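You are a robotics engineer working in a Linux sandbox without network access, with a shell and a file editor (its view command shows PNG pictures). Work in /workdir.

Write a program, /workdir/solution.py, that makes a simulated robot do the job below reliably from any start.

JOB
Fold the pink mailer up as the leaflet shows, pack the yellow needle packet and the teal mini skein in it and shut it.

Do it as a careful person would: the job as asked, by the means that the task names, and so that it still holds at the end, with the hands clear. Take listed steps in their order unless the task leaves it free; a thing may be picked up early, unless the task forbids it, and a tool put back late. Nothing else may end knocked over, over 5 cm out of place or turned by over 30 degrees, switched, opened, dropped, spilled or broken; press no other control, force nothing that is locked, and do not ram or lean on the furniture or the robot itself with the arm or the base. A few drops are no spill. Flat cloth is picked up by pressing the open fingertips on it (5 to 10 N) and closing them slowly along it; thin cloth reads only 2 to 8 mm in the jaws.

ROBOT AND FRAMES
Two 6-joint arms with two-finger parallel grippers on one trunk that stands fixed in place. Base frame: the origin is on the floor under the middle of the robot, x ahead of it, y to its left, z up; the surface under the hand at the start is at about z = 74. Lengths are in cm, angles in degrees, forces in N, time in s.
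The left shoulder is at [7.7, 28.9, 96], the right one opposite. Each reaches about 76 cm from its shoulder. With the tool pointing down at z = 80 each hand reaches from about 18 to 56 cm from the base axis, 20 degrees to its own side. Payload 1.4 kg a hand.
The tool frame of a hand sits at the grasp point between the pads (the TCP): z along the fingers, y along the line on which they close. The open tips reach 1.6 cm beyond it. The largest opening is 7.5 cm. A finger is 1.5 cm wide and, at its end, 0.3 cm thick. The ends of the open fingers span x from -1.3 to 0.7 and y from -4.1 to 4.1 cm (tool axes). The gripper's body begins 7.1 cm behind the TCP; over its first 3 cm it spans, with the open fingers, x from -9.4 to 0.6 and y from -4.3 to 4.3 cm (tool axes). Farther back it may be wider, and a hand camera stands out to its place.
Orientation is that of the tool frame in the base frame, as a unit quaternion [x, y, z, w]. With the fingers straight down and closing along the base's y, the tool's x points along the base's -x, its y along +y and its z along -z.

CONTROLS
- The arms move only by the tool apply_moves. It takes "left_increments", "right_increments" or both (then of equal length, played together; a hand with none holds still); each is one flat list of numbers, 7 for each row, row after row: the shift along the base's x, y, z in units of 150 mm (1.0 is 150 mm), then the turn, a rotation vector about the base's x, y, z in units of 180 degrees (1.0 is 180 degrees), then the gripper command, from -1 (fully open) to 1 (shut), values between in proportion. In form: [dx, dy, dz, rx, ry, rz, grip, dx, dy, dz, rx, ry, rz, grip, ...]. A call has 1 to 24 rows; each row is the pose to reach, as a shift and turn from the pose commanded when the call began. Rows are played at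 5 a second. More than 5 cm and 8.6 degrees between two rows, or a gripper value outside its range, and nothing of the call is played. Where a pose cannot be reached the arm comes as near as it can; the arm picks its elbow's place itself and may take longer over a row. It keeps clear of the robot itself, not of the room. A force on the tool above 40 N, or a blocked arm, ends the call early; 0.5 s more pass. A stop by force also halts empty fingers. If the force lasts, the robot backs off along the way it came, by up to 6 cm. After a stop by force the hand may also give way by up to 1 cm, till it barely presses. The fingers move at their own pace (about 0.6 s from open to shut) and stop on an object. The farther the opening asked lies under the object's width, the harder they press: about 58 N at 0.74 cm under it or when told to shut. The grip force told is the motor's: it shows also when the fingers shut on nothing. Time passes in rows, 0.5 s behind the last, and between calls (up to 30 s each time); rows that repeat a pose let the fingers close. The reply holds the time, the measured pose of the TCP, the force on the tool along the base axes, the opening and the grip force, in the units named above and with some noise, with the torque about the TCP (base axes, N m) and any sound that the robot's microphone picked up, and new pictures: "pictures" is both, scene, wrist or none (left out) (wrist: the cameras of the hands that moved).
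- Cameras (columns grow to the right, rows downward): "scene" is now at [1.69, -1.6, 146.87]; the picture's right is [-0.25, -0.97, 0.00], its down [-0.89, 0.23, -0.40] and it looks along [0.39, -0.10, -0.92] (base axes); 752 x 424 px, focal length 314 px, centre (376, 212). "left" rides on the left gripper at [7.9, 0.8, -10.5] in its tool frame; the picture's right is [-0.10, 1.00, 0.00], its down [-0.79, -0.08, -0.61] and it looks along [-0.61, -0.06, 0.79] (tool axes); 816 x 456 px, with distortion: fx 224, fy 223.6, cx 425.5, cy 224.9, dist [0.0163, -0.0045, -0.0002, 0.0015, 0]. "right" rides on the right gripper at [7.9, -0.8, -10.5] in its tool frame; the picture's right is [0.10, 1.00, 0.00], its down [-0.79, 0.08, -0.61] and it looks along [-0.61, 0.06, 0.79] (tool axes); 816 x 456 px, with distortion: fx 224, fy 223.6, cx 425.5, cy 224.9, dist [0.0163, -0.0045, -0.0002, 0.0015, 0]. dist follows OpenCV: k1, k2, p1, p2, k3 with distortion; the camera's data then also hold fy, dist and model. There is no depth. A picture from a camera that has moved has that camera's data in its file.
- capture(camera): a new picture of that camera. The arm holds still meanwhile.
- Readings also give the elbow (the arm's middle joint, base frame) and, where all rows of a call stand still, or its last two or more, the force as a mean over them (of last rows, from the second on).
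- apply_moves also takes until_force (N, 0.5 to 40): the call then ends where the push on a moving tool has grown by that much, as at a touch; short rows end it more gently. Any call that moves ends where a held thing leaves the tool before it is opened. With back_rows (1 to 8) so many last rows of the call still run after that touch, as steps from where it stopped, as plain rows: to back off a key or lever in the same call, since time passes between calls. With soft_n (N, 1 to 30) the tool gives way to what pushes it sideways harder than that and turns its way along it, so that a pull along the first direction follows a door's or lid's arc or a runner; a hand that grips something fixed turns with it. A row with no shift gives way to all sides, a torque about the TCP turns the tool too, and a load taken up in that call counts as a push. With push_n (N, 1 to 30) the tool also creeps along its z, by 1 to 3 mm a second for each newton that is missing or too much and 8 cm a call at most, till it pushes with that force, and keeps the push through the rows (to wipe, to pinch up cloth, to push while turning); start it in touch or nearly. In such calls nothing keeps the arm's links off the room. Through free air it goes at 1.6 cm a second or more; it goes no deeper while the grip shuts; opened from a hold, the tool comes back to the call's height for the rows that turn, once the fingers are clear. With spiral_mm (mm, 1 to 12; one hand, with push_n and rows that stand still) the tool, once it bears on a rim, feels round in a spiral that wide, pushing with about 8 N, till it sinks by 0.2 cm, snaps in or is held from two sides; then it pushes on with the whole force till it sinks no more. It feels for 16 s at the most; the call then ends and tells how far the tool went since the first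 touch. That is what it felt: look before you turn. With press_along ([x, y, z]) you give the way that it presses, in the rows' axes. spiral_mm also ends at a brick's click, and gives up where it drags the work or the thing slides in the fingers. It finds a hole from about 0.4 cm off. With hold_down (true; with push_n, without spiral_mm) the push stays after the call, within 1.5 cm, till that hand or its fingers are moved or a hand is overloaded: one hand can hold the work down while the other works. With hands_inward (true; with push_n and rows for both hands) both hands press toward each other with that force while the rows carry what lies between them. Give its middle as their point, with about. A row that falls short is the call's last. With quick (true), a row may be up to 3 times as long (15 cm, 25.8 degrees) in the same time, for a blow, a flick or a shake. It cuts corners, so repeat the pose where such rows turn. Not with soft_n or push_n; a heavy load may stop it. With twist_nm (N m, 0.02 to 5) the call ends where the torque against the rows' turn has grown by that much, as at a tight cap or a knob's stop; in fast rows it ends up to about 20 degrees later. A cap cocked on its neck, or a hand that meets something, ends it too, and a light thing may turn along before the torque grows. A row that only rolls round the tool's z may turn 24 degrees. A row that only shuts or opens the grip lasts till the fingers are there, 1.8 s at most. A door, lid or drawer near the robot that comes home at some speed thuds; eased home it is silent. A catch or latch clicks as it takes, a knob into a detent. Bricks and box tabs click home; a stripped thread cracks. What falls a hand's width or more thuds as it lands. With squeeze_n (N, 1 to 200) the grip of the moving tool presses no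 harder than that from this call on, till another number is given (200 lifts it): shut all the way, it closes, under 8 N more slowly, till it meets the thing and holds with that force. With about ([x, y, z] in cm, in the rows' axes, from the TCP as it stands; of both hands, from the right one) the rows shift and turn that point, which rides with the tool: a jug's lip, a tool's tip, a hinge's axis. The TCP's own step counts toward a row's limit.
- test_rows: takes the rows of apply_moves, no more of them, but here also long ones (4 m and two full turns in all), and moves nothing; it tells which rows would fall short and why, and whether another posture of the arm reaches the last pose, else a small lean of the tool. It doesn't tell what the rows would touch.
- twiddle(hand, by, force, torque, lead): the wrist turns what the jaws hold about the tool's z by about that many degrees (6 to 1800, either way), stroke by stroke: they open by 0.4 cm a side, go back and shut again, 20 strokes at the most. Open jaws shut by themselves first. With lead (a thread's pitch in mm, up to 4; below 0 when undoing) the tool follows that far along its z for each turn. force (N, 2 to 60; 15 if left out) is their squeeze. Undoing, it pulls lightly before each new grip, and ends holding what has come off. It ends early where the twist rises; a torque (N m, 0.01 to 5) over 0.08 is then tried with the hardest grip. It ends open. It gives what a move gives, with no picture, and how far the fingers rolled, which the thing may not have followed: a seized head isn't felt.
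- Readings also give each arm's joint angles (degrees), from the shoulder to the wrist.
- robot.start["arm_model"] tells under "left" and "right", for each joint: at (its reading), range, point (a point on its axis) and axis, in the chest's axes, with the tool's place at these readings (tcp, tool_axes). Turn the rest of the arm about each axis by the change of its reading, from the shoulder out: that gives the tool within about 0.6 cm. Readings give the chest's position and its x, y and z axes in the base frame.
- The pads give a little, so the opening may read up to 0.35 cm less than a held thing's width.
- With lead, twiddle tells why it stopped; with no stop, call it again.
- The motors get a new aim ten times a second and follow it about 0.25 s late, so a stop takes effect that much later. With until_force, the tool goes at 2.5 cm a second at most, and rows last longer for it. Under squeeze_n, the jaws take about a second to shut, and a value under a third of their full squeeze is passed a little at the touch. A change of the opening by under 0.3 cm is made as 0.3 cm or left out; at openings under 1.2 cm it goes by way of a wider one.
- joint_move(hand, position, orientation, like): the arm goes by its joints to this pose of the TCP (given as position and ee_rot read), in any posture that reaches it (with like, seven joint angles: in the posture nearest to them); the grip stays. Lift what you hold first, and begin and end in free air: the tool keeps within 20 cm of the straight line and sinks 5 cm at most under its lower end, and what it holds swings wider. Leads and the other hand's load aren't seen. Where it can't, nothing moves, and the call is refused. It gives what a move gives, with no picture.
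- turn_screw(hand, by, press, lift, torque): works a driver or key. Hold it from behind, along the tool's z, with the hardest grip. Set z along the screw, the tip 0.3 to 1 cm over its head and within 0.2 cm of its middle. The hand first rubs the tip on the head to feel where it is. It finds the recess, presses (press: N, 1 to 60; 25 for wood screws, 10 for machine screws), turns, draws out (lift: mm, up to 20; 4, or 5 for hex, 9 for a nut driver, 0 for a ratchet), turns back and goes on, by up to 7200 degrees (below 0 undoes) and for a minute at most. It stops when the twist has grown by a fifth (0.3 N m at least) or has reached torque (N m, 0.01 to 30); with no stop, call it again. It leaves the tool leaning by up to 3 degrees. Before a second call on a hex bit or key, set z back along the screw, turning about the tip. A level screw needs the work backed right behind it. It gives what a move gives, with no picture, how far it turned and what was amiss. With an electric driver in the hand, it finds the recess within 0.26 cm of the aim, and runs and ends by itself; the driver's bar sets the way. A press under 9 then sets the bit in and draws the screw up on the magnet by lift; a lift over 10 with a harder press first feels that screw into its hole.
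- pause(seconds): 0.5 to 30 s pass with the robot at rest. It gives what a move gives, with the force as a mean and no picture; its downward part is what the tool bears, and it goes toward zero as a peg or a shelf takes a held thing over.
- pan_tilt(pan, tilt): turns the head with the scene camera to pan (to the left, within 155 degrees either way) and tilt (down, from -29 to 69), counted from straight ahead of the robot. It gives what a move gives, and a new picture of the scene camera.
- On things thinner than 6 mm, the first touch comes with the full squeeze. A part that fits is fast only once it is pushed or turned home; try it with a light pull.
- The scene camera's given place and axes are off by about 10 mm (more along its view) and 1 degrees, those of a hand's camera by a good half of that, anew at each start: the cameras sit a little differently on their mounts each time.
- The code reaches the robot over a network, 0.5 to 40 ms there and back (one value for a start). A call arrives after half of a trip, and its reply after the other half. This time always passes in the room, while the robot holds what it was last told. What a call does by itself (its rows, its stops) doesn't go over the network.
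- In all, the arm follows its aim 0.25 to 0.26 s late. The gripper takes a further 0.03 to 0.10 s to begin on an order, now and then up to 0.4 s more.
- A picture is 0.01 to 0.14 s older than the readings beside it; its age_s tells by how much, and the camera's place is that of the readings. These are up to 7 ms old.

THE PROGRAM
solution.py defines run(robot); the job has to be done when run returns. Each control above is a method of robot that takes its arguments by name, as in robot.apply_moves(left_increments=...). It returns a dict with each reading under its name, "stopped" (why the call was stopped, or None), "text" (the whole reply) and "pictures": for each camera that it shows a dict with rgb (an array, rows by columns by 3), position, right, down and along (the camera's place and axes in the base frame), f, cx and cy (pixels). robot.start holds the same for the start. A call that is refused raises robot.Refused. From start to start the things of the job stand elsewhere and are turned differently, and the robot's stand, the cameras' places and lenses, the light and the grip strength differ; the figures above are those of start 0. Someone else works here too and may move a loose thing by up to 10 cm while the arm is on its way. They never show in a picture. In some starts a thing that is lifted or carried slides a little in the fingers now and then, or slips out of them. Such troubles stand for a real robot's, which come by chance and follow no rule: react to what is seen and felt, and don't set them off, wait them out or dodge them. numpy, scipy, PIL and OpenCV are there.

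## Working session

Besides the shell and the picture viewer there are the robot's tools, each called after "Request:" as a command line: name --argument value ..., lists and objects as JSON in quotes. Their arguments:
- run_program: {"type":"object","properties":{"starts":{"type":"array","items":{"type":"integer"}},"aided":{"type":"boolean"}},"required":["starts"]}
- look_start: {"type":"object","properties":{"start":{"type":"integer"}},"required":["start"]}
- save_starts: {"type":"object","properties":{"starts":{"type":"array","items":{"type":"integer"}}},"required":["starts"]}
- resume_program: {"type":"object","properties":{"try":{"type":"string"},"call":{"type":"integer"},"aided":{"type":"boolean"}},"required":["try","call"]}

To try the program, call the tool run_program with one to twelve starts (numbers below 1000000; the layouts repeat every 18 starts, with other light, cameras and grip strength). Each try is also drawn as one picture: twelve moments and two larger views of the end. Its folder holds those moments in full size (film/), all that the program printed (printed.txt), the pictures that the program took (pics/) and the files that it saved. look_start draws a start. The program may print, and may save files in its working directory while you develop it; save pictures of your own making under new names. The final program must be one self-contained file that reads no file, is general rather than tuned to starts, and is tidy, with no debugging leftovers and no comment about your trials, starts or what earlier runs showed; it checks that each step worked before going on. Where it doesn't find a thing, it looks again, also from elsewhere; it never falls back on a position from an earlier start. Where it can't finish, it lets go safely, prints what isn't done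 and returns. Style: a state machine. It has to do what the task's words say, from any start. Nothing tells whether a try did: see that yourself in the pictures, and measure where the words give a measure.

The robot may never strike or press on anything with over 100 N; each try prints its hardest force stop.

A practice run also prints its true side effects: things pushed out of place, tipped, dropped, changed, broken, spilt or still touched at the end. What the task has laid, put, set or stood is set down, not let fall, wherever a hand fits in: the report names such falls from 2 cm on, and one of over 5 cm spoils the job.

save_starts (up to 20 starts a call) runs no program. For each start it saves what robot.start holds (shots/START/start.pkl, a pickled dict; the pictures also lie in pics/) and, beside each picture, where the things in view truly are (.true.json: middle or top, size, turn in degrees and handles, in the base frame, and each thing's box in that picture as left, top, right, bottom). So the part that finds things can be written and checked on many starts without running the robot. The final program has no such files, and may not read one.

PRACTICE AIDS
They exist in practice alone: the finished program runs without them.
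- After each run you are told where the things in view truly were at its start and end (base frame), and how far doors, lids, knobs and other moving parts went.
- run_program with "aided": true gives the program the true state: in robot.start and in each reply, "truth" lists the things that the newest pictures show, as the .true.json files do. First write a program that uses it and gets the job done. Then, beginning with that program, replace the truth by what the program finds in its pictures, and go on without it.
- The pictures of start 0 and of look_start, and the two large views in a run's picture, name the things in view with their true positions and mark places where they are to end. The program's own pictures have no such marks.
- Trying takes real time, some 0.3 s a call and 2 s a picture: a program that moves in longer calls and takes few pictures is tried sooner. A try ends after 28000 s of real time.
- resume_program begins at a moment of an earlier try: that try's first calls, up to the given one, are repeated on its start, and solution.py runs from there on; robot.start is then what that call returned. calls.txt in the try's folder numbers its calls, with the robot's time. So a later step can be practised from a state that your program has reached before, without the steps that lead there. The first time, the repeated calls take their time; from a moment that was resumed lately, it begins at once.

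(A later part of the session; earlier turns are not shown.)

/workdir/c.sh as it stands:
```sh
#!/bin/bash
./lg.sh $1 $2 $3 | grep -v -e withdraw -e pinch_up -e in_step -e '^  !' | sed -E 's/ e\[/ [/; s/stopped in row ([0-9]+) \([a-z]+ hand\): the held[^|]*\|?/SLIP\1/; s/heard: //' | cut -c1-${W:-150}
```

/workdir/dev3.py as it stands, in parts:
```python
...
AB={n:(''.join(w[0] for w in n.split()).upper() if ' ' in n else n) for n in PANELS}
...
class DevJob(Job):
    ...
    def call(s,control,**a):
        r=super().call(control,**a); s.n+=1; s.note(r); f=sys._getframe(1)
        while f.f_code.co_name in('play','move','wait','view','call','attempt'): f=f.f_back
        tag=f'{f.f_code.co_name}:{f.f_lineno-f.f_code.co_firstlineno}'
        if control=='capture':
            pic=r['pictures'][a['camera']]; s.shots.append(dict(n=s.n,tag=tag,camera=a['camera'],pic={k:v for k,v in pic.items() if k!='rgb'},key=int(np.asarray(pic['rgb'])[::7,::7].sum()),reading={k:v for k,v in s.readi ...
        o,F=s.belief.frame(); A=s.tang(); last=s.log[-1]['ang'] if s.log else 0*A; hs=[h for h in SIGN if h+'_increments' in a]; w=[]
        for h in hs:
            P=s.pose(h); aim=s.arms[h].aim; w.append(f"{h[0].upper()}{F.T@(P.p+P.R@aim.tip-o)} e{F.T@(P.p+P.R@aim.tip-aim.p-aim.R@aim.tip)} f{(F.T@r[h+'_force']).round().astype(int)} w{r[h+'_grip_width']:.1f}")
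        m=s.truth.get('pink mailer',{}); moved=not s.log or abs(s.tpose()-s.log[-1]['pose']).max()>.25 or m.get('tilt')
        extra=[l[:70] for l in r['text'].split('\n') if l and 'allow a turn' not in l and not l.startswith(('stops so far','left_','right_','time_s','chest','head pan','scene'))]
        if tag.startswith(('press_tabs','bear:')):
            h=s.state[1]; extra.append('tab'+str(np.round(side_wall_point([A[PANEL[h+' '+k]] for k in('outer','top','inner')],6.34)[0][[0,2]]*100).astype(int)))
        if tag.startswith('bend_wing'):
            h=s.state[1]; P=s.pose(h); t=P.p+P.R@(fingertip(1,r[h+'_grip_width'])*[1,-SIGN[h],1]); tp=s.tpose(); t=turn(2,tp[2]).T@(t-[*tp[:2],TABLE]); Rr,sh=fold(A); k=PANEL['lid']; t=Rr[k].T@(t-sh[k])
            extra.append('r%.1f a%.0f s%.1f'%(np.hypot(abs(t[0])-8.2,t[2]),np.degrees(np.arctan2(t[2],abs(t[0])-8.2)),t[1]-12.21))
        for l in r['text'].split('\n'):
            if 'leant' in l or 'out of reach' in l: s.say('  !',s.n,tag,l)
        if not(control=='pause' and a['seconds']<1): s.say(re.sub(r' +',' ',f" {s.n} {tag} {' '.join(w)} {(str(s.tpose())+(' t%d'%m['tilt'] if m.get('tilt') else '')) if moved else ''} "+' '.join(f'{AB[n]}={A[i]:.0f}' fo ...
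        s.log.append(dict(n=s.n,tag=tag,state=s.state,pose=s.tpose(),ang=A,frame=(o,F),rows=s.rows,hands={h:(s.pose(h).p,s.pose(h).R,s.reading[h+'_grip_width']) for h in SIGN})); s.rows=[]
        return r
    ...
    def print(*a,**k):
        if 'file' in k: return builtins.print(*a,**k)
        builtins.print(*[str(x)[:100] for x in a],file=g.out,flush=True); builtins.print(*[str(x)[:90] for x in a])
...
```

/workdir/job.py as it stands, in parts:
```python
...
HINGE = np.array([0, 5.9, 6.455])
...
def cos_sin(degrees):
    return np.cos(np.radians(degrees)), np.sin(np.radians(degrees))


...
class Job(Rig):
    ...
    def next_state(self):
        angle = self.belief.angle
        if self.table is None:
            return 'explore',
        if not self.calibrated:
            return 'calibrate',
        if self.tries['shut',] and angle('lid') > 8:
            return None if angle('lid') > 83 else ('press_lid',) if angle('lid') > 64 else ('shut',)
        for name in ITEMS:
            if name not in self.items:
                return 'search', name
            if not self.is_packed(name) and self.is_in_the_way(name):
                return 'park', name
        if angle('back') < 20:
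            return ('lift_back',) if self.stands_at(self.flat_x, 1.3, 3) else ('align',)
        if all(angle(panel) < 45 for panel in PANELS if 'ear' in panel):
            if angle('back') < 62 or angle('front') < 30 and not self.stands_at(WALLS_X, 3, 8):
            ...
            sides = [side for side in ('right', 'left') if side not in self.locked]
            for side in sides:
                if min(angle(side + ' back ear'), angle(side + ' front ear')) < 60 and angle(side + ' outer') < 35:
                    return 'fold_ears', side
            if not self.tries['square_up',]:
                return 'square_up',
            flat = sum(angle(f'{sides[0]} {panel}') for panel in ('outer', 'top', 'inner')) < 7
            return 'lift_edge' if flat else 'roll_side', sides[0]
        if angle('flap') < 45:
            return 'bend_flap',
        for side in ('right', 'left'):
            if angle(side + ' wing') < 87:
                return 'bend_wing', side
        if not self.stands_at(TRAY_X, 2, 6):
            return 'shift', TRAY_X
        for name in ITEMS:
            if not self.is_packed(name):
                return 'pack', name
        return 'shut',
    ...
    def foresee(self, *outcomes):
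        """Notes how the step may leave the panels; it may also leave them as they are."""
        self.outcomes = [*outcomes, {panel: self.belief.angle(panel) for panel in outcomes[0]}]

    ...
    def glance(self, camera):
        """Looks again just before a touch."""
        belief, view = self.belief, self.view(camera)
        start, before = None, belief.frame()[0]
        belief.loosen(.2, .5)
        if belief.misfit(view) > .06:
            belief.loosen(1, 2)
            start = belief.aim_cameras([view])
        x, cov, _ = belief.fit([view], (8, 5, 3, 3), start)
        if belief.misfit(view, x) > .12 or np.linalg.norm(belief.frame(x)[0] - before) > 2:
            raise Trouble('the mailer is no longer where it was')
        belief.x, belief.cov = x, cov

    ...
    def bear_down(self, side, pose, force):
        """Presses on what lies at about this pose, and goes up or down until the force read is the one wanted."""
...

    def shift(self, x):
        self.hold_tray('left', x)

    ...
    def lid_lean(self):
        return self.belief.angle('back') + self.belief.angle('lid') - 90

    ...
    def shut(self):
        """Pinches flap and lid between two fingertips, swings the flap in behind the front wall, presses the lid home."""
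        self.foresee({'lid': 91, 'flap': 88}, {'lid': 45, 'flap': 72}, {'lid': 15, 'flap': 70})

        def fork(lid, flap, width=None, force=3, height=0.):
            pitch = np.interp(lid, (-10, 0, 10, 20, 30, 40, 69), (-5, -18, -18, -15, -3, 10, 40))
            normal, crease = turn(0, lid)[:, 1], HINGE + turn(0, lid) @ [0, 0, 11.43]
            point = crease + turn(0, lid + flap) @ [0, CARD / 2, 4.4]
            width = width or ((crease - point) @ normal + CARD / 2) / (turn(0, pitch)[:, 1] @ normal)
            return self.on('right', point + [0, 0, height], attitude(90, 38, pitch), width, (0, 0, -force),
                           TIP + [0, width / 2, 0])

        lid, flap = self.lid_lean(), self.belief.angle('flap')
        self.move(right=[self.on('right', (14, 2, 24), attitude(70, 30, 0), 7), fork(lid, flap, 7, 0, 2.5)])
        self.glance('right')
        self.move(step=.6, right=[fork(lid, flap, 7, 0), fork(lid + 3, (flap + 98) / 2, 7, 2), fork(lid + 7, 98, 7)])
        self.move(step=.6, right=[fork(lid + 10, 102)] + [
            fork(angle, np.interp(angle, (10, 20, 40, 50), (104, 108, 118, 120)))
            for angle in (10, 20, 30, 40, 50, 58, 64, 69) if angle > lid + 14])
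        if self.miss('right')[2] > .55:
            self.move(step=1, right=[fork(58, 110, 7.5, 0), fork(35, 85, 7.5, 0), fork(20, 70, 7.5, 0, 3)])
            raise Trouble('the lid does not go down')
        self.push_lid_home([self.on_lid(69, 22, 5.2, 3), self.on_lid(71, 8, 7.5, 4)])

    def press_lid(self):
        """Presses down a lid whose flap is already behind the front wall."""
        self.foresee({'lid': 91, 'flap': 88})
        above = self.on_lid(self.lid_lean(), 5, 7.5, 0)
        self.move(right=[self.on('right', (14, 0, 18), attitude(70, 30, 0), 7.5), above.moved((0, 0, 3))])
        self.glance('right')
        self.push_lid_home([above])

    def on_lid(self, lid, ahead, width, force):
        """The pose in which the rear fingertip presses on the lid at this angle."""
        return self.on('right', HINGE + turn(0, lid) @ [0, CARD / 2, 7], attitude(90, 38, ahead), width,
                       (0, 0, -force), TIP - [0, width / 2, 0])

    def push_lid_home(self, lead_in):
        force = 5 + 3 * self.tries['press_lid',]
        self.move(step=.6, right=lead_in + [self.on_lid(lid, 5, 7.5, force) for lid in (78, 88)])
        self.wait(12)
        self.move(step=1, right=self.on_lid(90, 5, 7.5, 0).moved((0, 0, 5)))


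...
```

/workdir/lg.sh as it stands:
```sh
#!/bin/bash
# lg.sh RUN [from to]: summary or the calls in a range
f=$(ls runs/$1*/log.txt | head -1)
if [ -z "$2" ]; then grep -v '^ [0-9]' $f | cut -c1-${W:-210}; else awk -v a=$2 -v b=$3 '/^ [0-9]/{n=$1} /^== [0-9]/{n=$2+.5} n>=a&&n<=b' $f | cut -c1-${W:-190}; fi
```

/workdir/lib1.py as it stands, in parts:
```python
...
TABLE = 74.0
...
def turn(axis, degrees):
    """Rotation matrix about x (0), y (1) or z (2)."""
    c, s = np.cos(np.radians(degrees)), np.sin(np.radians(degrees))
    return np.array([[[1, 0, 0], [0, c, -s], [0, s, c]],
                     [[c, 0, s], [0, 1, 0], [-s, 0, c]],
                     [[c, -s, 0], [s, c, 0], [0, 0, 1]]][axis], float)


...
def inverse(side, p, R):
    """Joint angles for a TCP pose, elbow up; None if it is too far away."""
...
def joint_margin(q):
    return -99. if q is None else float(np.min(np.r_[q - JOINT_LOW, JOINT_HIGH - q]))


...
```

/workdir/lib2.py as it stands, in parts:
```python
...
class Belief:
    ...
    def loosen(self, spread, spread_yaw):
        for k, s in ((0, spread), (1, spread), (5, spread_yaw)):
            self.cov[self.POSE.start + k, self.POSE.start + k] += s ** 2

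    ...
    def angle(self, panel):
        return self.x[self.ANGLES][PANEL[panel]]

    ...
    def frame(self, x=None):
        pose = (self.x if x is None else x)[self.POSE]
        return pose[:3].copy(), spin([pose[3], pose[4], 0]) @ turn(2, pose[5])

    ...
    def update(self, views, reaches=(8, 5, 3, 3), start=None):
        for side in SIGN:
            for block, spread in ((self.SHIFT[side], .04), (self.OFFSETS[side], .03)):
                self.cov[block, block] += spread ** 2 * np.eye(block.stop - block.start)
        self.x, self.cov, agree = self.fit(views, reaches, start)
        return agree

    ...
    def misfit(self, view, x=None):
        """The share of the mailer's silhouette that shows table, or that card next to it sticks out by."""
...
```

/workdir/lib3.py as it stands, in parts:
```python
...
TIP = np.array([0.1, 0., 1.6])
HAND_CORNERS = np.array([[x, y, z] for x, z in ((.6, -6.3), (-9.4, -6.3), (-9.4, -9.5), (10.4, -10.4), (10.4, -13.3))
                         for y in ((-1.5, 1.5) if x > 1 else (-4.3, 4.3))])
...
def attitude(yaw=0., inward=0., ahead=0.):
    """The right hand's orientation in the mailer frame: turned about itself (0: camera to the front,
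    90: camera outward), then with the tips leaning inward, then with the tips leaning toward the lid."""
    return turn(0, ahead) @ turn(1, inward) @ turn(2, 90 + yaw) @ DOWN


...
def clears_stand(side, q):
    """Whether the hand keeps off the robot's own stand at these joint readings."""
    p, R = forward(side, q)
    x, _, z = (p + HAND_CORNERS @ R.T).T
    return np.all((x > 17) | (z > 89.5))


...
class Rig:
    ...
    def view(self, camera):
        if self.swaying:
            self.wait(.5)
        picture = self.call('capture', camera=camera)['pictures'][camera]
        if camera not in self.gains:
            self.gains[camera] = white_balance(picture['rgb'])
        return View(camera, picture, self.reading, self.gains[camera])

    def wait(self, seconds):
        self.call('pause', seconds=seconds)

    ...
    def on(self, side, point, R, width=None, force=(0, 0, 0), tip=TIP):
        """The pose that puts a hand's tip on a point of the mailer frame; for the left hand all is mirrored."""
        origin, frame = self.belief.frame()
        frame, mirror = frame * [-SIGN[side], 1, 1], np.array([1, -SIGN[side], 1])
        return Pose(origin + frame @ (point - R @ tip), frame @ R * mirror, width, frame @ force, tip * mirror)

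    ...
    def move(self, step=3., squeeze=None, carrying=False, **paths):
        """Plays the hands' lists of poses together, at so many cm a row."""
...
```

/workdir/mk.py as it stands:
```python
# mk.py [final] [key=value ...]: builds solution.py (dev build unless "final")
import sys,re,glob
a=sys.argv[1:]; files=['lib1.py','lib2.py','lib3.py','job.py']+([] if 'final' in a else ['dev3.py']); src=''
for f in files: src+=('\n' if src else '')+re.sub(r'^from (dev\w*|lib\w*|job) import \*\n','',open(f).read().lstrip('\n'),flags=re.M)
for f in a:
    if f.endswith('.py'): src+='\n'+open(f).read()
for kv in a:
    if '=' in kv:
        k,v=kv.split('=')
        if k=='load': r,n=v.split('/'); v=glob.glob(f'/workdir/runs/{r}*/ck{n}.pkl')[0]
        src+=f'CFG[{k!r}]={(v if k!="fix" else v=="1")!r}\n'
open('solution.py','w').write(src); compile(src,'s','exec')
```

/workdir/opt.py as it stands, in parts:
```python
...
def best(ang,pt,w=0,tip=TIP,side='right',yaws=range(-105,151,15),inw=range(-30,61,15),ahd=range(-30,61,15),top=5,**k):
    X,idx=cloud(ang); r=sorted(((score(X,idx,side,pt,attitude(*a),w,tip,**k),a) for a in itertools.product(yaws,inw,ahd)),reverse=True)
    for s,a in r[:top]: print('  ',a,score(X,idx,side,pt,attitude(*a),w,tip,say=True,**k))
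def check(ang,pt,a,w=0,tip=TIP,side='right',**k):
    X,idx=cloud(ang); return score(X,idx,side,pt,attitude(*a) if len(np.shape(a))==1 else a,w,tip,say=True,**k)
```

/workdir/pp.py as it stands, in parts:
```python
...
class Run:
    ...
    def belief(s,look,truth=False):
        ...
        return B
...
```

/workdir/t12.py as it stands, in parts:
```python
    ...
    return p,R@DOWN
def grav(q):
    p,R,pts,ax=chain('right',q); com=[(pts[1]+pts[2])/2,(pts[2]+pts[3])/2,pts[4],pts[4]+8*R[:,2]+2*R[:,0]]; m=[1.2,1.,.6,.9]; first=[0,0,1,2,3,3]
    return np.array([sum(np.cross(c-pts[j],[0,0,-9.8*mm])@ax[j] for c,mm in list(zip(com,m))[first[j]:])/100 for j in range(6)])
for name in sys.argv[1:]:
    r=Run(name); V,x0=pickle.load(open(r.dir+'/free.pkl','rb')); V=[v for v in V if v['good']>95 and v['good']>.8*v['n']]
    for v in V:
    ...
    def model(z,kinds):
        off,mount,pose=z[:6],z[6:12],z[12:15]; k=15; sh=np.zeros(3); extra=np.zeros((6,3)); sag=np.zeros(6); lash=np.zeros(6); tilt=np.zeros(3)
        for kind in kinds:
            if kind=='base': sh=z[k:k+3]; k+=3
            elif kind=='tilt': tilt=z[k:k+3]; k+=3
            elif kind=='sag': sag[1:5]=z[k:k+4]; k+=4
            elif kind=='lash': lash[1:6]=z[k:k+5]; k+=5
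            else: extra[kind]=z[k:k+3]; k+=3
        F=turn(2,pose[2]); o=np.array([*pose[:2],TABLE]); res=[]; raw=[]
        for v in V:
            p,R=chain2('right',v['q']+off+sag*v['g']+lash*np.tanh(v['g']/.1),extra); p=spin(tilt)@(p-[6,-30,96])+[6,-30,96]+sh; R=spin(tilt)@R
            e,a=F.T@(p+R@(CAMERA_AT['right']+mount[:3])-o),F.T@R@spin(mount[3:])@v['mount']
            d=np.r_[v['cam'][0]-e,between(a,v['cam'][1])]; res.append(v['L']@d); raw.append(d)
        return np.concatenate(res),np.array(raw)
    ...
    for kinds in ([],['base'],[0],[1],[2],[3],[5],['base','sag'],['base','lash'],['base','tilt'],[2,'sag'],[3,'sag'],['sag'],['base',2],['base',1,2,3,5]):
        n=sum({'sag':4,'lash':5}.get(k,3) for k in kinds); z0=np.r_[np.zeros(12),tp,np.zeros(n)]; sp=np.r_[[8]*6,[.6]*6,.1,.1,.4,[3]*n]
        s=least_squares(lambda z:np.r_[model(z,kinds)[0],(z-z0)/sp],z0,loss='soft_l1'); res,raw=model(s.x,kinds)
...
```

```bash
cd /workdir && ./c.sh 097 0 600
```

```text
== 465 shut [ 37.2   0.  -89. ] front=90 back=89 lid=-2 flap=60 RW=95 LW=93 t=927
 466 shut:13 R[0. 2.9 22.8] [0. 0. 0.] f[0 -2 -1] w7.2 [37.2 0. -89. ] front=90 back=89 lid=-2 flap=60 RFE=90 RBE=90 RO=90 RT=90 RI=90 RW=95 LFE=90 LB
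 glance err[-0.1 -0.1 0.1] 
 469 shut:15 R[0. 0.5 16.9] [0. -0.3 -0.2] f[-1 2 3] w7.2 lid=6 flap=100 
 470 shut:16 R[-0. -2.8 12.3] [-0. 1.4 6.1] f[0 1 3] w4.9 [36.9 0. -89. ] back=91 lid=31 flap=121 
 471 shut:16 R[0.2 -4.5 5.8] [0.2 -0.3 -0.4] f[0 -1 4] w4.6 [36.6 0. -89. ] lid=71 flap=129 
 472 push_lid_home:2 R[-0.1 0.7 10.3] [-0.1 1.8 3.5] f[0 2 1] w4.7 [37.1 0.1 -90. ] lid=64 flap=126 
 473 push_lid_home:2 R[-0.1 0.9 10.2] [-0.1 1.9 3.3] f[0 1 0] w5.0 flap=120 
 474 push_lid_home:2 R[-0.1 0.8 9.8] [-0.1 1.9 2.9] f[0 0 3] w5.1 lid=65 flap=115 
 475 push_lid_home:2 R[-0. 0.5 9.5] [-0. 1.6 2.6] f[0 -1 3] w6.1 flap=105 
 476 push_lid_home:2 R[0. 0.1 9.1] [0. 1.2 2.3] f[1 0 4] w7.0 lid=66 
 477 push_lid_home:2 R[0.2 -0.5 8.4] [0.2 0.6 1.5] f[0 -1 3] w7.5 lid=73 flap=102 
 478 push_lid_home:2 R[0.3 -1.1 7.2] [0.3 -0.1 0.4] f[0 0 4] w7.5 [36.4 -0.1 -90. ] lid=84 flap=95 
 479 push_lid_home:2 R[0.4 -1.2 6.5] [0.4 -0.1 -0.3] f[-1 1 4] w7.5 lid=91 flap=88 
 480 push_lid_home:3 
 481 push_lid_home:4 R[0.1 -0.8 11.7] [0.1 0.3 0.1] f[0 0 0] w7.5 
== end 481 [ 36.4  -0.1 -90. ] base=0 front=89 back=91 lid=91 flap=88 RFE=90 RBE=90 RO=90 RT=90 RI=90 RW=95 LFE=90 LBE=90 LO=90 LT=92 LI=88 LW=93 t=96
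```

```bash
cd /workdir && python3 - <<'P'
s=open('t12.py').read()
s=s.replace("elif kind=='lash':","elif kind=='gain': gain=z[k:k+6]; k+=6\n            elif kind=='cur': cur=z[k:k+6]; k+=6\n            elif kind=='hyst': hy=z[k:k+6]; k+=6\n            elif kind=='lash':")
s=s.replace("tilt=np.zeros(3)\n","tilt=np.zeros(3); gain=np.zeros(6); cur=np.zeros(6); hy=np.zeros(6)\n")
s=s.replace("v['q']+off+","v['q']+off+hy*v['dir']+gain*np.sin(np.radians(v['q']-Q0))+cur*(1-np.cos(np.radians(v['q']-Q0)))+")
s=s.replace("def grav","Q0=np.array([20,25,100,45,70,0.])\ndef grav")
s=s.replace("V=[v for v in V if","[v.update(dir=np.sign(v['q']-u['q'])) for u,v in zip(V[:1]+V,V)]; V=[v for v in V if")
s=s.replace("{'sag':4,'lash':5}","{'sag':4,'lash':5,'gain':6,'cur':6,'hyst':6}")
import re
s=re.sub(r"for kinds in \(.*\):","for kinds in (['base'],['base','gain'],['base','gain','cur'],['base','hyst'],['base','hyst','sag'],['base','hyst','gain'],['base','hyst','gain','cur'],['base','hyst','gain','cur','sag']):",s)
open('t12.py','w').write(s)
P
python3 t12.py 095_start44 095_start43 | cut -c1-290
```

```text
095_start44 ['base'] chi 3.25 rms 0.39 off [ 0.18  0.58 -0.35 -7.02 -0.08  0.92] x [-3.12 -0.63  0.64] pose [0.   0.   0.01]
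095_start44 ['base', 'gain'] chi 2.81 rms 0.37 off [ 0.24 -0.47  0.65 -7.1  -0.04  1.  ] x [-2.83 -0.4   0.21  0.01 -0.27 -1.17 -0.9   0.12  0.03] pose [0.   0.   0.01]
095_start44 ['base', 'gain', 'cur'] chi 2.35 rms 0.32 off [ 0.27 -0.57  0.63 -7.15 -0.01  1.07] x [-2.8  -0.38  0.21 -0.09 -0.65 -1.19 -1.11  0.07  0.03  0.37 -0.41  1.71 -0.73 -0.07 -0.06] pose [0.   0.   0.01]
095_start44 ['base', 'hyst'] chi 3.18 rms 0.39 off [ 0.15  0.6  -0.45 -6.96 -0.05  0.9 ] x [-3.16 -0.61  0.67 -0.04  0.06  0.04  0.05 -0.14 -0.03] pose [0.   0.   0.01]
095_start44 ['base', 'hyst', 'sag'] chi 3.06 rms 0.4 off [ 0.3  -0.83 -0.79 -6.95 -0.03  1.06] x [-2.91 -0.55  0.36 -0.    0.06  0.06  0.07 -0.07  0.02  0.09  0.18  0.38 -0.09] pose [0.   0.   0.01]
095_start44 ['base', 'hyst', 'gain'] chi 2.77 rms 0.37 off [ 0.24 -0.49  0.6  -7.03 -0.05  1.01] x [-2.83 -0.41  0.18 -0.01  0.09  0.06  0.06 -0.07  0.01  0.03 -0.4  -1.27 -1.06  0.12  0.04] pose [0.   0.   0.01]
095_start44 ['base', 'hyst', 'gain', 'cur'] chi 2.28 rms 0.32 off [ 0.27 -0.58  0.63 -7.19 -0.01  1.08] x [-2.83 -0.4   0.25 -0.03  0.08  0.    0.   -0.08  0.01 -0.04 -0.85 -1.25 -1.18  0.06  0.02  0.37 -0.38  1.75 -0.51 -0.12 -0.06] pose [0.   0.   0.01]
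095_start44 ['base', 'hyst', 'gain', 'cur', 'sag'] chi 2.23 rms 0.32 off [ 0.26 -2.48  0.09 -6.57  0.27  1.08] x [-2.85 -0.38  0.01 -0.03  0.11  0.01 -0.01 -0.07 -0.01 -0.11 -2.35 -1.11 -1.56 -0.64  0.03  0.42  0.31  1.68  0.23 -0.34 -0.12  0.23  0.04 -0.63 -1.17] pose [0.   0.   0.01]
095_start43 ['base'] chi 2.18 rms 0.28 off [-0.42  0.08  0.44  1.55  1.15  6.33] x [0.63 0.16 0.05] pose [-0. -0. -0.]
095_start43 ['base', 'gain'] chi 1.79 rms 0.28 off [-0.37 -0.56  0.28  2.43  1.17  6.42] x [ 0.78  0.19 -0.38 -0.11  0.32 -0.36 -0.89  0.    0.03] pose [-0. -0. -0.]
095_start43 ['base', 'gain', 'cur'] chi 1.72 rms 0.27 off [-0.4  -0.51  0.43  2.15  1.2   6.39] x [ 0.77  0.18 -0.28 -0.13  0.18 -0.23 -0.73  0.01  0.03  0.41 -0.14  0.59 -0.48 -0.21  0.14] pose [-0. -0. -0.]
095_start43 ['base', 'hyst'] chi 2.05 rms 0.27 off [-0.45  0.16  0.39  1.54  1.15  6.32] x [ 0.62  0.15  0.09 -0.08 -0.07 -0.04 -0.06 -0.03 -0.01] pose [-0. -0. -0.]
095_start43 ['base', 'hyst', 'sag'] chi 1.59 rms 0.26 off [-0.37 -0.72  0.2   1.47  1.21  6.43] x [ 0.71  0.17  0.1  -0.04 -0.04  0.01 -0.   -0.01 -0.01  0.06  0.09  0.52  0.05] pose [-0. -0. -0.]
095_start43 ['base', 'hyst', 'gain'] chi 1.73 rms 0.28 off [-0.39 -0.55  0.27  2.4   1.17  6.41] x [ 0.77  0.18 -0.35 -0.03 -0.06 -0.02  0.03 -0.02 -0.   -0.04  0.31 -0.35 -0.91  0.02  0.01] pose [-0. -0. -0.]
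095_start43 ['base', 'hyst', 'gain', 'cur'] chi 1.68 rms 0.27 off [-0.42 -0.49  0.32  2.22  1.2   6.37] x [ 0.76  0.19 -0.3  -0.05 -0.05 -0.01  0.02 -0.02  0.01 -0.05  0.2  -0.24 -0.81  0.03 -0.01  0.5  -0.15  0.52 -0.31 -0.21  0.12] pose [-0. -0. -0.]
095_start43 ['base', 'hyst', 'gain', 'cur', 'sag'] chi 1.55 rms 0.26 off [-0.42 -1.16  0.17  1.53  1.4   6.4 ] x [ 0.68  0.19  0.05 -0.05 -0.03  0.02 -0.01  0.01  0.01 -0.05 -0.41  0.16  0.15 -0.54 -0.02  0.57 -0.06  0.25 -0.3  -0.3   0.02  0.13  0.08  0.5  -0.8 ] pose [-0. -0. -0.]
```

```bash
cd /workdir && cat dry.py | head -50; sed -n 1,60p opt.py; python3 - <<'P'
from job import *
np.set_printoptions(precision=0,suppress=True,linewidth=200)
for x in (32,36.5,41):
  for inward in (55,65,75,85):
    out=[]
    for lid,flap in ((60,62),(54,50),(25,50),(0,90),(-35,115),(0,60)):
        tilt=turn(0,lid+flap); R=tilt@attitude(90,inward,0); pt=HINGE+turn(0,lid)@[0,0,11.43]+tilt@[5,0,1.6]
        F=turn(2,-90); p=np.array([x,0,TABLE])+F@(pt-R@TIP); q=inverse('right',p,F@R)
        low=(p+HAND_CORNERS@(F@R).T)[:,2].min()-TABLE
        out.append('none' if q is None else f"{q} m{joint_margin(q):.0f} {'ok' if clears_stand('right',q) else 'STAND'} z{low:.0f}")
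    print(x,inward,*out[:3],out[4],sep=' | ')
P
```

```text
# dry run with an ideal robot: reach, keep-out, crashes
import pickle,json,glob,sys
from job import *
np.set_printoptions(precision=1,suppress=True,linewidth=200)
class Fake:
    class Refused(Exception): pass
    def __init__(s,st):
        s.start=st; s.r={k:v for k,v in st.items() if k.startswith(('left','right'))}; s.r.update(text='',stopped=None); s.n=0; s.rows=0
    def apply_moves(s,**a):
        s.n+=1
        for h in SIGN:
            if h+'_increments' in a:
                rows=np.reshape(a[h+'_increments'],(-1,7)); p,R=read_pose(s.r,h); assert len(rows)<=24
                s.r[h+'_position']=p+15*rows[-1,:3]; s.r[h+'_ee_rot']=Rot.from_matrix(spin(180*rows[-1,3:6])@R).as_quat(); s.r[h+'_grip_width']=max(2.3,(1-rows[-1,6])*3.75)
        s.rows+=len(rows)
        return dict(s.r,text='click click')
    def pause(s,**a): s.n+=1; return dict(s.r)
    pan_tilt=pause
class Dry(Job):
    def view(s,c): return None
    def glance(s,side): pass
    def explore(s):
        s.move_aside(); s.table=(PLAN_X>s.edge)&(PLAN_X<75)&(abs(PLAN_Y)<55); s.near_edge=s.edge; s.flat_x=s.fx; s.belief.place(*s.T['mailer'],1,1)
    def calibrate(s):
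        s.belief.calibrate=lambda *a:True; Job.calibrate(s); s.items={n:np.array(s.T[n]) for n in ITEMS}
    def review(s):
        for k,v in s.outcomes[0].items():
            if not(k.endswith('wing') and s.belief.angle(k)>80): s.belief.expect(k,v,1)
    def miss(s,side): return np.zeros(3)
    def load_on_other_finger(s,side): return 0
    def bear_down(s,side,pose,force): s.move(**{side:pose.moved(force=(0,0,-force))}); return 0
    def take(s,name,grasp):
        import job; p=s.items[name].copy(); job.find_item=lambda *a:p.copy(); s.belief.camera=lambda v:(0,0); return Job.take(s,name,grasp)
    def pack(s,name): Job.pack(s,name); s.items[name]=np.r_[s.belief.frame()[0][0],3 if name=='skein' else -3,0]
    def command(s,side,pose):
        q=s.joints_for(side,pose); c=pose.p+HAND_CORNERS@pose.R.T; low=c[c[:,2]<87]
        d=s.stat; 
        if q is not None:
            m=np.r_[q-JOINT_LOW,JOINT_HIGH-q]; d['margin']=min(d['margin'],(round(m.min()),side[0],int(m.argmin()))); d['elbow']=min(d['elbow'],round(q[2]))
        if len(low): d['x']=min(d['x'],round(low[:,0].min(),1))
        d['z']=min(d['z'],round(c[:,2].min()-TABLE,1))
        return super().command(side,pose)
    def step(s,state):
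        s.stat=dict(margin=(99,),elbow=999,x=99,z=99); n,r=s.robot.n,s.robot.rows; super().step(state); d=s.stat
        if s.verbose or d['margin'][0]<2 or d['elbow']<30 or d['x']<17.5: print('  ',*state,s.robot.n-n,'calls',s.robot.rows-r,'rows',*[f'{k}={v}' for k,v in d.items()])
        s.seq.append(state[0]+(' '+state[1] if state[0]=='park' else ''))
for n in map(int,sys.argv[1:] if __name__=="__main__" else []):
    st=pickle.load(open(f'shots/{n}/start.pkl','rb')); g=Dry(Fake(st)); g.T={}; g.seq=[]; g.verbose=len(sys.argv)==2
    for f in glob.glob(f'shots/{n}/pics/*.true.json'):
        tr=json.load(open(f)); tr=tr if isinstance(tr,list) else tr.get('things',tr)
# offline: which attitude keeps a hand clear?
from geo import *
@functools.lru_cache(None)
def eqs(side,w): return {n:ConvexHull(P).equations for n,P in hand_parts(side,w).items()}
COARSE=[g[::2] for g in GRID]
def cloud(ang):
    T,S=fold(angs(**ang)); X=[g@t.T+d for g,t,d in zip(COARSE,T,S)]
    return np.concatenate(X),np.concatenate([np.full(len(x),i) for i,x in enumerate(X)])
def score(X,idx,side,pt,R,w,tip=TIP,x=44,near=1.6,other=None,say=False):
    M=np.diag([-SIGN[side],1,1.]); pt=np.array(pt,float); p=M@(pt-R@tip); Rm=M@R*[1,-SIGN[side],1]; F=turn(2,-90); o=np.array([x,0,74.])
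    q=inverse(side,o+F@p,F@Rm); res={'q':-9 if q is None else min(joint_margin(q)/8,(q[2]-28)/8)}
    if res['q']<0 and not say: return res['q']
    keep=np.linalg.norm(X-M@pt,axis=1)>near; L=(X[keep]-p)@Rm; I=idx[keep]; m=(abs(L[:,1])<8)&(L[:,2]<4)&(L[:,2]>-24)&(abs(L[:,0])<13); L,I=L[m],I[m]; names=list(AB.values())
    O=None if other is None else (other-p)@Rm
    for n,E in eqs(side,w).items():
        if len(L):
            d=(L@E[:,:3].T+E[:,3]).max(1)-CARD/2
            if n[0]=='f': d=d*np.clip(3/np.linalg.norm(L-tip,axis=1),.4,3)*2.5
            k=d.argmin(); res[n+'/'+names[I[k]]]=d[k]
        if O is not None: res[n+'/other']=(O@E[:,:3].T+E[:,3]).max(1).min()-1
    for n,P in arm_parts(side,o+F@p,F@Rm,w).items():
        z=P[:,2]-74
        res[n+'/table']=(z[4:] if n in('f+','f-') else z).min()
        res[n+'/plat']=np.maximum(P[:,0]-16,P[:,2]-84).min()-1
        if n in('link','swaym','pitchm','fore'):
            Q=(P-o)@F; c=Q.mean(0); mm=np.linalg.norm(X-c,axis=1)<(16 if n=='fore' else 9)
            if mm.any(): res[n+'/card']=sdist(Q,X[mm]).min()
    if say: return ' '.join(f'{k}:{v:.1f}' for k,v in sorted(res.items(),key=lambda t:t[1])[:3])
    return min(res.values())
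def hand_cloud(side,pt,R,w,x=44,tip=TIP):
    st=mo({},x,**{side:(pt,R,w,tip)}); return np.concatenate([surf(P,1.5) for n,P in st.parts()[side].items() if n!='fore'])
def best(ang,pt,w=0,tip=TIP,side='right',yaws=range(-105,151,15),inw=range(-30,61,15),ahd=range(-30,61,15),top=5,**k):
    X,idx=cloud(ang); r=sorted(((score(X,idx,side,pt,attitude(*a),w,tip,**k),a) for a in itertools.product(yaws,inw,ahd)),reverse=True)
    for s,a in r[:top]: print('  ',a,score(X,idx,side,pt,attitude(*a),w,tip,say=True,**k))
def check(ang,pt,a,w=0,tip=TIP,side='right',**k):
    X,idx=cloud(ang); return score(X,idx,side,pt,attitude(*a) if len(np.shape(a))==1 else a,w,tip,say=True,**k)
32 | 55 | [  56.  100.  145. -173.   87. -116.] m-85 STAND z0 | [  60.   90.  161. -168.   94. -102.] m-80 STAND z5 | [ 47.  17. 176. -95.  81. -79.] m-7 ok z14 | [ 29.  32. 155. -91.  64. -85.] m-3 ok z13
32 | 65 | [  44.   99.  149. -172.   66. -114.] m-84 STAND z1 | [  47.   90.  163. -169.   71. -101.] m-81 STAND z5 | [  36.   23.  176. -101.   61.  -80.] m-13 ok z14 | [ 22.  34. 152. -91.  47. -85.] m-3 ok z12
32 | 75 | [  33.   94.  153. -167.   47. -114.] m-79 STAND z1 | [  35.   85.  164. -164.   49. -100.] m-76 STAND z6 | [  27.   28.  172. -104.   42.  -80.] m-16 ok z13 | [ 17.  37. 148. -90.  32. -84.] m-2 ok z12
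32 | 85 | [  25.   85.  157. -157.   29. -117.] m-69 STAND z2 | [  25.   76.  164. -152.   30. -102.] m-64 STAND z6 | [  20.   32.  167. -107.   25.  -78.] m-19 ok z13 | [ 13.  40. 141. -89.  18. -83.] m-1 ok z12
36.5 | 55 | [  44.   94.  142. -165.   75. -112.] m-77 STAND z0 | [  47.   81.  158. -158.   81. -100.] m-70 STAND z5 | [ 38.  18. 168. -88.  72. -80.] m0 ok z14 | [ 25.  34. 146. -83.  59. -85.] m5 ok z13
36.5 | 65 | [  34.   91.  146. -162.   57. -111.] m-74 ok z1 | [  36.   79.  159. -155.   61.  -99.] m-67 ok z5 | [ 29.  22. 167. -91.  54. -81.] m-3 ok z14 | [ 19.  36. 142. -83.  44. -85.] m5 ok z12
36.5 | 75 | [  26.   85.  148. -156.   40. -111.] m-68 ok z1 | [  27.   73.  159. -148.   42. -100.] m-60 ok z6 | [ 22.  27. 163. -93.  37. -81.] m-5 ok z13 | [ 15.  39. 137. -81.  30. -85.] m7 ok z12
36.5 | 85 | [  20.   76.  151. -143.   24. -116.] m-55 ok z2 | [  20.   66.  158. -136.   25. -101.] m-48 ok z6 | [ 17.  32. 158. -96.  22. -78.] m-8 ok z13 | [ 12.  43. 130. -81.  16. -83.] m7 ok z12
41 | 55 | [  36.   89.  138. -156.   68. -110.] m-68 ok z0 | [  38.   74.  153. -146.   72.  -99.] m-58 ok z5 | [ 31.  21. 160. -81.  66. -82.] m7 ok z14 | [ 22.  37. 136. -76.  56. -86.] m12 ok z13
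41 | 65 | [  28.   85.  141. -152.   51. -109.] m-64 ok z1 | [  29.   71.  154. -142.   54.  -98.] m-54 ok z5 | [ 24.  24. 158. -84.  49. -82.] m4 ok z14 | [ 17.  40. 132. -75.  42. -86.] m13 ok z12
41 | 75 | [  21.   79.  142. -145.   35. -110.] m-57 ok z1 | [  22.   66.  152. -134.   37.  -99.] m-46 ok z6 | [ 18.  29. 153. -85.  33. -81.] m3 ok z13 | [ 13.  43. 126. -74.  28. -85.] m14 ok z12
41 | 85 | [  16.   70.  143. -131.   21. -115.] m-43 ok z2 | [  17.   60.  150. -123.   22. -101.] m-35 ok z6 | [ 14.  34. 147. -87.  19. -79.] m1 ok z13 | [ 10.  47. 119. -73.  15. -83.] m13 ok z12
```

```bash
cd /workdir && python3 - <<'P'
from opt import *
from job import HINGE,fingertip
np.set_printoptions(precision=0,suppress=True,linewidth=200)
print(AB)
box=dict(front=90,back=90,RFE=90,RBE=90,RO=90,RT=90,RI=90,LFE=90,LBE=90,LO=90,LT=90,LI=90,RW=94,LW=94)
for x in (32,36.5,41):
  for inward,t in ((55,50),(55,60),(55,68),(65,50),(65,60),(45,60)):
    out=[]
    for lid,flap in ((60,62),(54,50),(25,50)):
        R=turn(0,min(t,lid+flap))@attitude(90,inward,0); pt=HINGE+turn(0,lid)@[0,0,11.43]+turn(0,lid+flap)@[5,0,2.8]
        out.append(check(dict(box,lid=lid,flap=flap),pt,R,7.5,x=x,near=0))
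    print(x,inward,t,*out,sep=' | ')
print('holder')
for lid,flap in ((56,60),(20,50),(-35,115)):
    best(dict(box,lid=lid,flap=flap),(-0+9.2,-2.5,6.6),0,side='left',x=36.5,yaws=(-30,0,30,60,90,120),inw=(20,30,40,50,60),ahd=(-10,0,15,30),top=4); print()
P
```

```text
{'base': 'base', 'front': 'front', 'back': 'back', 'lid': 'lid', 'flap': 'flap', 'right front ear': 'RFE', 'right back ear': 'RBE', 'right outer': 'RO', 'right top': 'RT', 'right inner': 'RI', 'right wing': 'RW', 'left front ear': 'LFE', 'left back ear': 'LBE', 'left outer': 'LO', 'left top': 'LT', 'left inner': 'LI', 'left wing': 'LW'}
32 | 55 | 50 | q:-0.6 body/plat:1.3 f+/plat:1.7 | q:-0.4 f+/plat:2.0 body/plat:2.0 | q:1.1 f+/RW:3.8 body/flap:4.8
32 | 55 | 60 | q:-3.1 f+/plat:0.7 body/plat:1.3 | q:-1.0 body/plat:1.6 f+/front:2.3 | q:0.3 f+/RW:3.0 body/flap:4.7
32 | 55 | 68 | q:-5.9 f+/plat:-1.1 body/plat:0.3 | q:-4.5 f+/plat:0.7 body/plat:1.8 | q:-0.1 f+/RW:2.2 body/flap:4.7
32 | 65 | 50 | q:-2.2 f-/lid:1.9 f+/flap:2.2 | q:-0.7 body/plat:2.9 f+/plat:3.0 | q:0.7 f+/RW:3.6 body/flap:4.8
32 | 65 | 60 | q:-5.6 f+/plat:0.6 swaym/plat:1.0 | q:-3.8 f+/front:2.4 f+/plat:2.4 | q:0.1 f+/RW:2.7 body/flap:4.8
32 | 45 | 60 | q:-0.3 body/plat:-0.0 f+/plat:0.7 | q:-0.2 f+/plat:1.5 body/plat:1.5 | q:0.8 f+/RW:3.2 body/flap:4.6
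36.5 | 55 | 50 | q:0.3 f-/lid:2.0 f+/flap:2.2 | q:0.4 f+/flap:3.0 f-/lid:3.1 | q:2.0 f+/RW:3.8 body/flap:4.8
36.5 | 55 | 60 | q:-1.4 f+/plat:0.7 swaym/plat:2.1 | q:0.0 f+/front:2.3 f+/plat:2.5 | q:1.2 f+/RW:3.0 body/flap:4.7
36.5 | 55 | 68 | q:-3.9 f+/plat:-0.5 body/plat:0.3 | q:-2.6 f+/plat:0.7 f+/front:2.0 | q:0.8 f+/RW:2.2 body/flap:4.7
36.5 | 65 | 50 | q:-0.1 f-/lid:1.9 f+/flap:2.2 | q:0.3 f-/lid:3.1 f+/flap:3.1 | q:1.8 f+/RW:3.6 body/flap:4.8
36.5 | 65 | 60 | q:-2.9 f+/plat:0.6 swaym/plat:1.7 | q:-1.5 f+/front:2.4 f+/plat:2.4 | q:1.2 f+/RW:2.7 body/flap:4.8
36.5 | 45 | 60 | q:0.3 f+/plat:0.7 body/plat:2.1 | q:0.3 f+/front:2.4 f+/plat:2.5 | q:1.6 f+/RW:3.2 body/flap:4.6
41 | 55 | 50 | q:1.3 f-/lid:2.0 f+/flap:2.2 | q:1.5 f+/flap:3.0 f-/lid:3.1 | q:3.0 f+/RW:3.8 body/flap:4.8
41 | 55 | 60 | q:-0.0 f+/front:2.5 f-/lid:2.7 | q:1.0 f+/front:2.3 f-/lid:3.8 | q:2.3 f+/RW:3.0 body/flap:4.7
41 | 55 | 68 | q:-2.2 swaym/plat:1.4 f+/front:1.8 | q:-1.1 f+/front:2.0 swaym/plat:2.8 | q:1.8 f+/RW:2.2 body/flap:4.7
41 | 65 | 50 | q:1.3 f-/lid:1.9 f+/flap:2.2 | q:1.5 f-/lid:3.1 f+/flap:3.1 | q:2.9 f+/RW:3.6 body/flap:4.8
41 | 65 | 60 | q:-1.0 f+/front:2.5 f-/lid:2.7 | q:0.1 f+/front:2.4 f-/lid:4.0 | q:2.4 f+/RW:2.7 body/flap:4.8
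41 | 45 | 60 | q:1.1 f+/flap:2.5 f-/lid:2.7 | q:1.2 f+/front:2.4 f-/lid:3.8 | q:2.5 f+/RW:3.2 body/flap:4.6
holder
   (-30, 40, 15) f-/LW:3.0 f+/LI:3.2 body/lid:3.6
   (0, 60, 30) f+/LO:3.0 f-/lid:3.1 q:3.6
   (-30, 60, 30) f+/LI:3.0 cam/plat:3.2 f-/LW:3.5
   (0, 60, 15) f+/LFE:3.0 f-/lid:3.1 q:4.0

   (-30, 60, 15) f+/LI:3.1 f-/LO:3.3 q:3.8
   (0, 60, 30) f-/LW:3.0 f+/LO:3.0 q:3.6
   (-30, 60, 30) f+/LI:3.0 cam/plat:3.2 f-/LI:3.6
   (0, 60, 15) f+/LFE:3.0 f-/LW:3.0 q:4.0

   (90, 20, 15) f-/front:4.2 f+/front:4.2 body/LW:4.5
   (90, 30, 15) f+/LO:4.1 f-/LO:4.1 q:4.6
   (90, 20, 30) f-/front:3.5 f+/front:3.7 q:3.8
   (90, 40, 15) f+/LO:3.5 f-/LO:3.8 q:3.9
```

```bash
cd /workdir && mkdir -p old/v094 && cp job.py lib*.py dev3.py old/v094/ && python3 - <<'P'
s=open('lib3.py').read()
s=s.replace("            self.wait(.5)\n","            self.wait(1.5)\n")
open('lib3.py','w').write(s)
s=open('job.py').read()
s=s.replace("""        if self.tries['shut',] and angle('lid') > 8:
            return None if angle('lid') > 83 else ('press_lid',) if angle('lid') > 64 else ('shut',)
""","""        if self.tries['shut',] and angle('lid') > 64:
            return None if angle('lid') > 83 else ('press_lid',)
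""")
s=s.replace("""        if angle('flap') < 45:
            return 'bend_flap',
""","""        if angle('lid') > 8:
            return 'reopen',
        if angle('flap') < 52:
            return 'bend_flap',
""")
s=s.replace("""        self.push_lid_home([self.on_lid(69, 22, 5.2, 3), self.on_lid(71, 8, 7.5, 4)])
""","""        self.push_lid_home([self.on_lid(74, 26, 4.6, 4), self.on_lid(78, 12, 5, 5), self.on_lid(80, 6, 7.5, 5)])
""")
s=s.replace("lead_in + [self.on_lid(lid, 5, 7.5, force) for lid in (78, 88)]","lead_in + [self.on_lid(88, 5, 7.5, force)]")
s=s.replace('''    def press_lid(self):
''','''    def reopen(self):
        """Takes the flap of a lid that hangs half shut between the jaws, and bends the lid back."""
        self.foresee({'lid': 0, 'flap': 55}, {'lid': 25, 'flap': 50})
        start, flap = self.lid_lean(), self.belief.angle('flap')

        def at(lid, width=None, out=0):
            R = turn(0, min(lid + flap, 50)) @ attitude(90, 50, 0)
            point = HINGE + turn(0, lid) @ [0, 0, 11.43] + turn(0, lid + flap) @ [4, 0, 2.6] - out * R[:, 2]
            return self.on('right', point, R, width or 5.4 * cos_sin(max(lid + flap - 50, 0))[1])

        self.hold_side_wall('left')
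        self.move(right=[self.on('right', (19, 0, 20), attitude(60, 35, 0), 7.5), at(start, 7.5, 7)])
        self.glance('right')
        self.move(step=1.5, right=at(start, 7.5))
        self.move(step=.8, squeeze=200, right=[at(lid) for lid in np.linspace(start, -50, 12)])
        self.wait(15)
        self.move(step=1.5, right=[at(lid) for lid in (-35, -20, -8)])
        self.move(right=[at(-8, 5), at(-8, 5, 8), self.on('right', (19, 0, 20), attitude(60, 35, 0))])

    def press_lid(self):
''')
s=s.replace('''    def shift(self, x):
''','''    def hold_side_wall(self, side):
        """Pins the tray to the table by the top of a side wall, beside the wing."""
        def at(u, z):
            return self.on(side, (u, -3.5, z), attitude(0, 40, 15), 0)

        self.move(**{side: [at(16, 13), at(11, 9)]})
        self.glance(side)
        self.exits[side] = [[at(8.9, 7), at(11, 9)], at(16, 13)]
        self.move(step=.5, **{side: at(8.9, 7.2)})
        self.bear_down(side, at(8.9, 6.7), 18)

    def shift(self, x):
''')
s=s.replace('''        belief, view = self.belief, self.view(camera)
        start, before = None, belief.frame()[0]
        belief.loosen(.2, .5)
        if belief.misfit(view) > .06:
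''','''        belief, view = self.belief, self.view(camera)
        start, before = None, belief.frame()[0]
        belief.loosen(.2, .5)
        if belief.misfit(view) > .06:
            self.wait(1.5)
            view = self.view(camera)
        if belief.misfit(view) > .06:
''')
open('job.py','w').write(s)
s=open('dev3.py').read()
s=s.replace("a['seconds']<1)","a['seconds']<1.6)")
open('dev3.py','w').write(s)
P
python3 mk.py fix=0 load=094_start46/480 split=4
```

```text
(no output)
```

Request:
resume_program --try "094_start46" --call 480 --aided true

```text
start 46: the program ran to its end; ended at 1172 s after 140 calls; force stops 0; side effects: none; picture: runs/098_start46/film.png
truly, at the start (base frame, cm): pink mailer middle [44.5, 8.6, 74.1], turned -55.0 degrees; yellow needle packet middle [67.4, -16.7, 74.8], turned 169.0 degrees; pink mailer inside top [44.9, 8.8, 74.3], turned -55.0 degrees; teal mini skein middle [62.2, 34.1, 75.7], turned -27.0 degrees; pink mailer left inner wall middle [33.3, 24.4, 74.1], turned to 0.0 degrees (shut 90.0, open 0.0); pink mailer left wall top middle [35.3, 21.6, 74.1], turned to 0.0 degrees (shut 90.0, open 0.0); pink mailer left outer wall middle [37.3, 18.8, 74.1], turned to -0.0 degrees (shut 90.0, open 0.0); pink mailer left front ear middle [30.5, 12.9, 74.1], turned to -0.0 degrees (shut 90.0, open 0.0); pink mailer left back ear middle [45.0, 23.2, 74.1], turned to 0.0 degrees (shut 90.0, open 0.0); pink mailer front wall middle [37.2, 3.4, 74.1], turned to 0.0 degrees (shut 90.0, open 0.0); pink mailer left lid wing middle [53.1, 27.6, 74.1], turned to 0.0 degrees (shut 90.0, open 0.0); pink mailer back wall middle [51.9, 13.9, 74.1], turned to -0.0 degrees (shut 90.0, open 0.0); pink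 mailer lid middle [59.1, 19.0, 74.1], turned to -0.0 degrees (shut 90.0, open 0.0); pink mailer right front ear middle [44.0, -6.0, 74.1], turned to -0.0 degrees (shut 90.0, open 0.0); pink mailer right outer wall middle [51.8, -1.6, 74.1], turned to -0.0 degrees (shut 90.0, open 0.0); pink mailer right back ear middle [58.5, 4.3, 74.1], turned to 0.0 degrees (shut 90.0, open 0.0)
truly, at the end (base frame, cm): pink mailer middle [44.8, -1.3, 82.8], turned -88.0 degrees; pink mailer inside top [44.6, -1.3, 82.4], turned -88.0 degrees; pink mailer left outer wall middle [46.7, 8.1, 80.5], turned to 89.6 degrees (shut 90.0, open 0.0); pink mailer right outer wall middle [47.4, -10.6, 80.5], turned to 89.6 degrees (shut 90.0, open 0.0); pink mailer right inner wall middle [47.4, -9.9, 80.5], turned to 89.9 degrees (shut 90.0, open 0.0); pink mailer left inner wall middle [46.8, 7.4, 80.5], turned to 87.8 degrees (shut 90.0, open 0.0); pink mailer left lid wing middle [50.6, 6.9, 76.5], turned to 92.9 degrees (shut 90.0, open 0.0); pink mailer right lid wing middle [51.1, -9.1, 76.5], turned to 94.8 degrees (shut 90.0, open 0.0); pink mailer front wall middle [51.2, -1.1, 84.6], turned to 90.6 degrees (shut 90.0, open 0.0); pink mailer back wall middle [42.8, -1.4, 76.4], turned to 90.3 degrees (shut 90.0, open 0.0); pink mailer tuck flap middle [57.9, -0.9, 76.6], turned to 60.5 degrees (shut 90.0, open 0.0)
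truly, parts that move: pink mailer left inner wall turns from 90 (shut) to 0 (open) degrees: 0 at the start, 0 to 87.8 on the way, 87.8 at the end; pink mailer left wall top turns from 90 (shut) to 0 (open) degrees: 0 at the start, 0 to 91.6 on the way, 91.5 at the end; pink mailer left outer wall turns from 90 (shut) to 0 (open) degrees: -0 at the start, -0 to 89.6 on the way, 89.6 at the end; pink mailer left front ear turns from 90 (shut) to 0 (open) degrees: -0 at the start, -0 to -0 on the way, -0 at the end; pink mailer left back ear turns from 90 (shut) to 0 (open) degrees: 0 at the start, 0 to 0 on the way, 0 at the end; pink mailer front wall turns from 90 (shut) to 0 (open) degrees: 0 at the start, 0 to 91.2 on the way, 90.6 at the end; pink mailer left lid wing turns from 90 (shut) to 0 (open) degrees: 0 at the start, 0 to 93 on the way, 92.9 at the end; pink mailer back wall turns from 90 (shut) to 0 (open) degrees: -0 at the start, -0 to 91.2 on the way, 90.3 at the end
press_lid was cut short: the right arm cannot reach [48. 13. 93.]
press_lid was cut short: the right arm cannot reach [48. 13. 93.]
press_lid was cut short: the right arm cannot reach [47. 14. 93.]
press_lid was cut short: the right arm cannot reach [47. 13. 93.]
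press_lid was cut short: the right arm cannot reach [47. 14. 93.]
Gave up at the step press_lid - not done: shutting the lid
```

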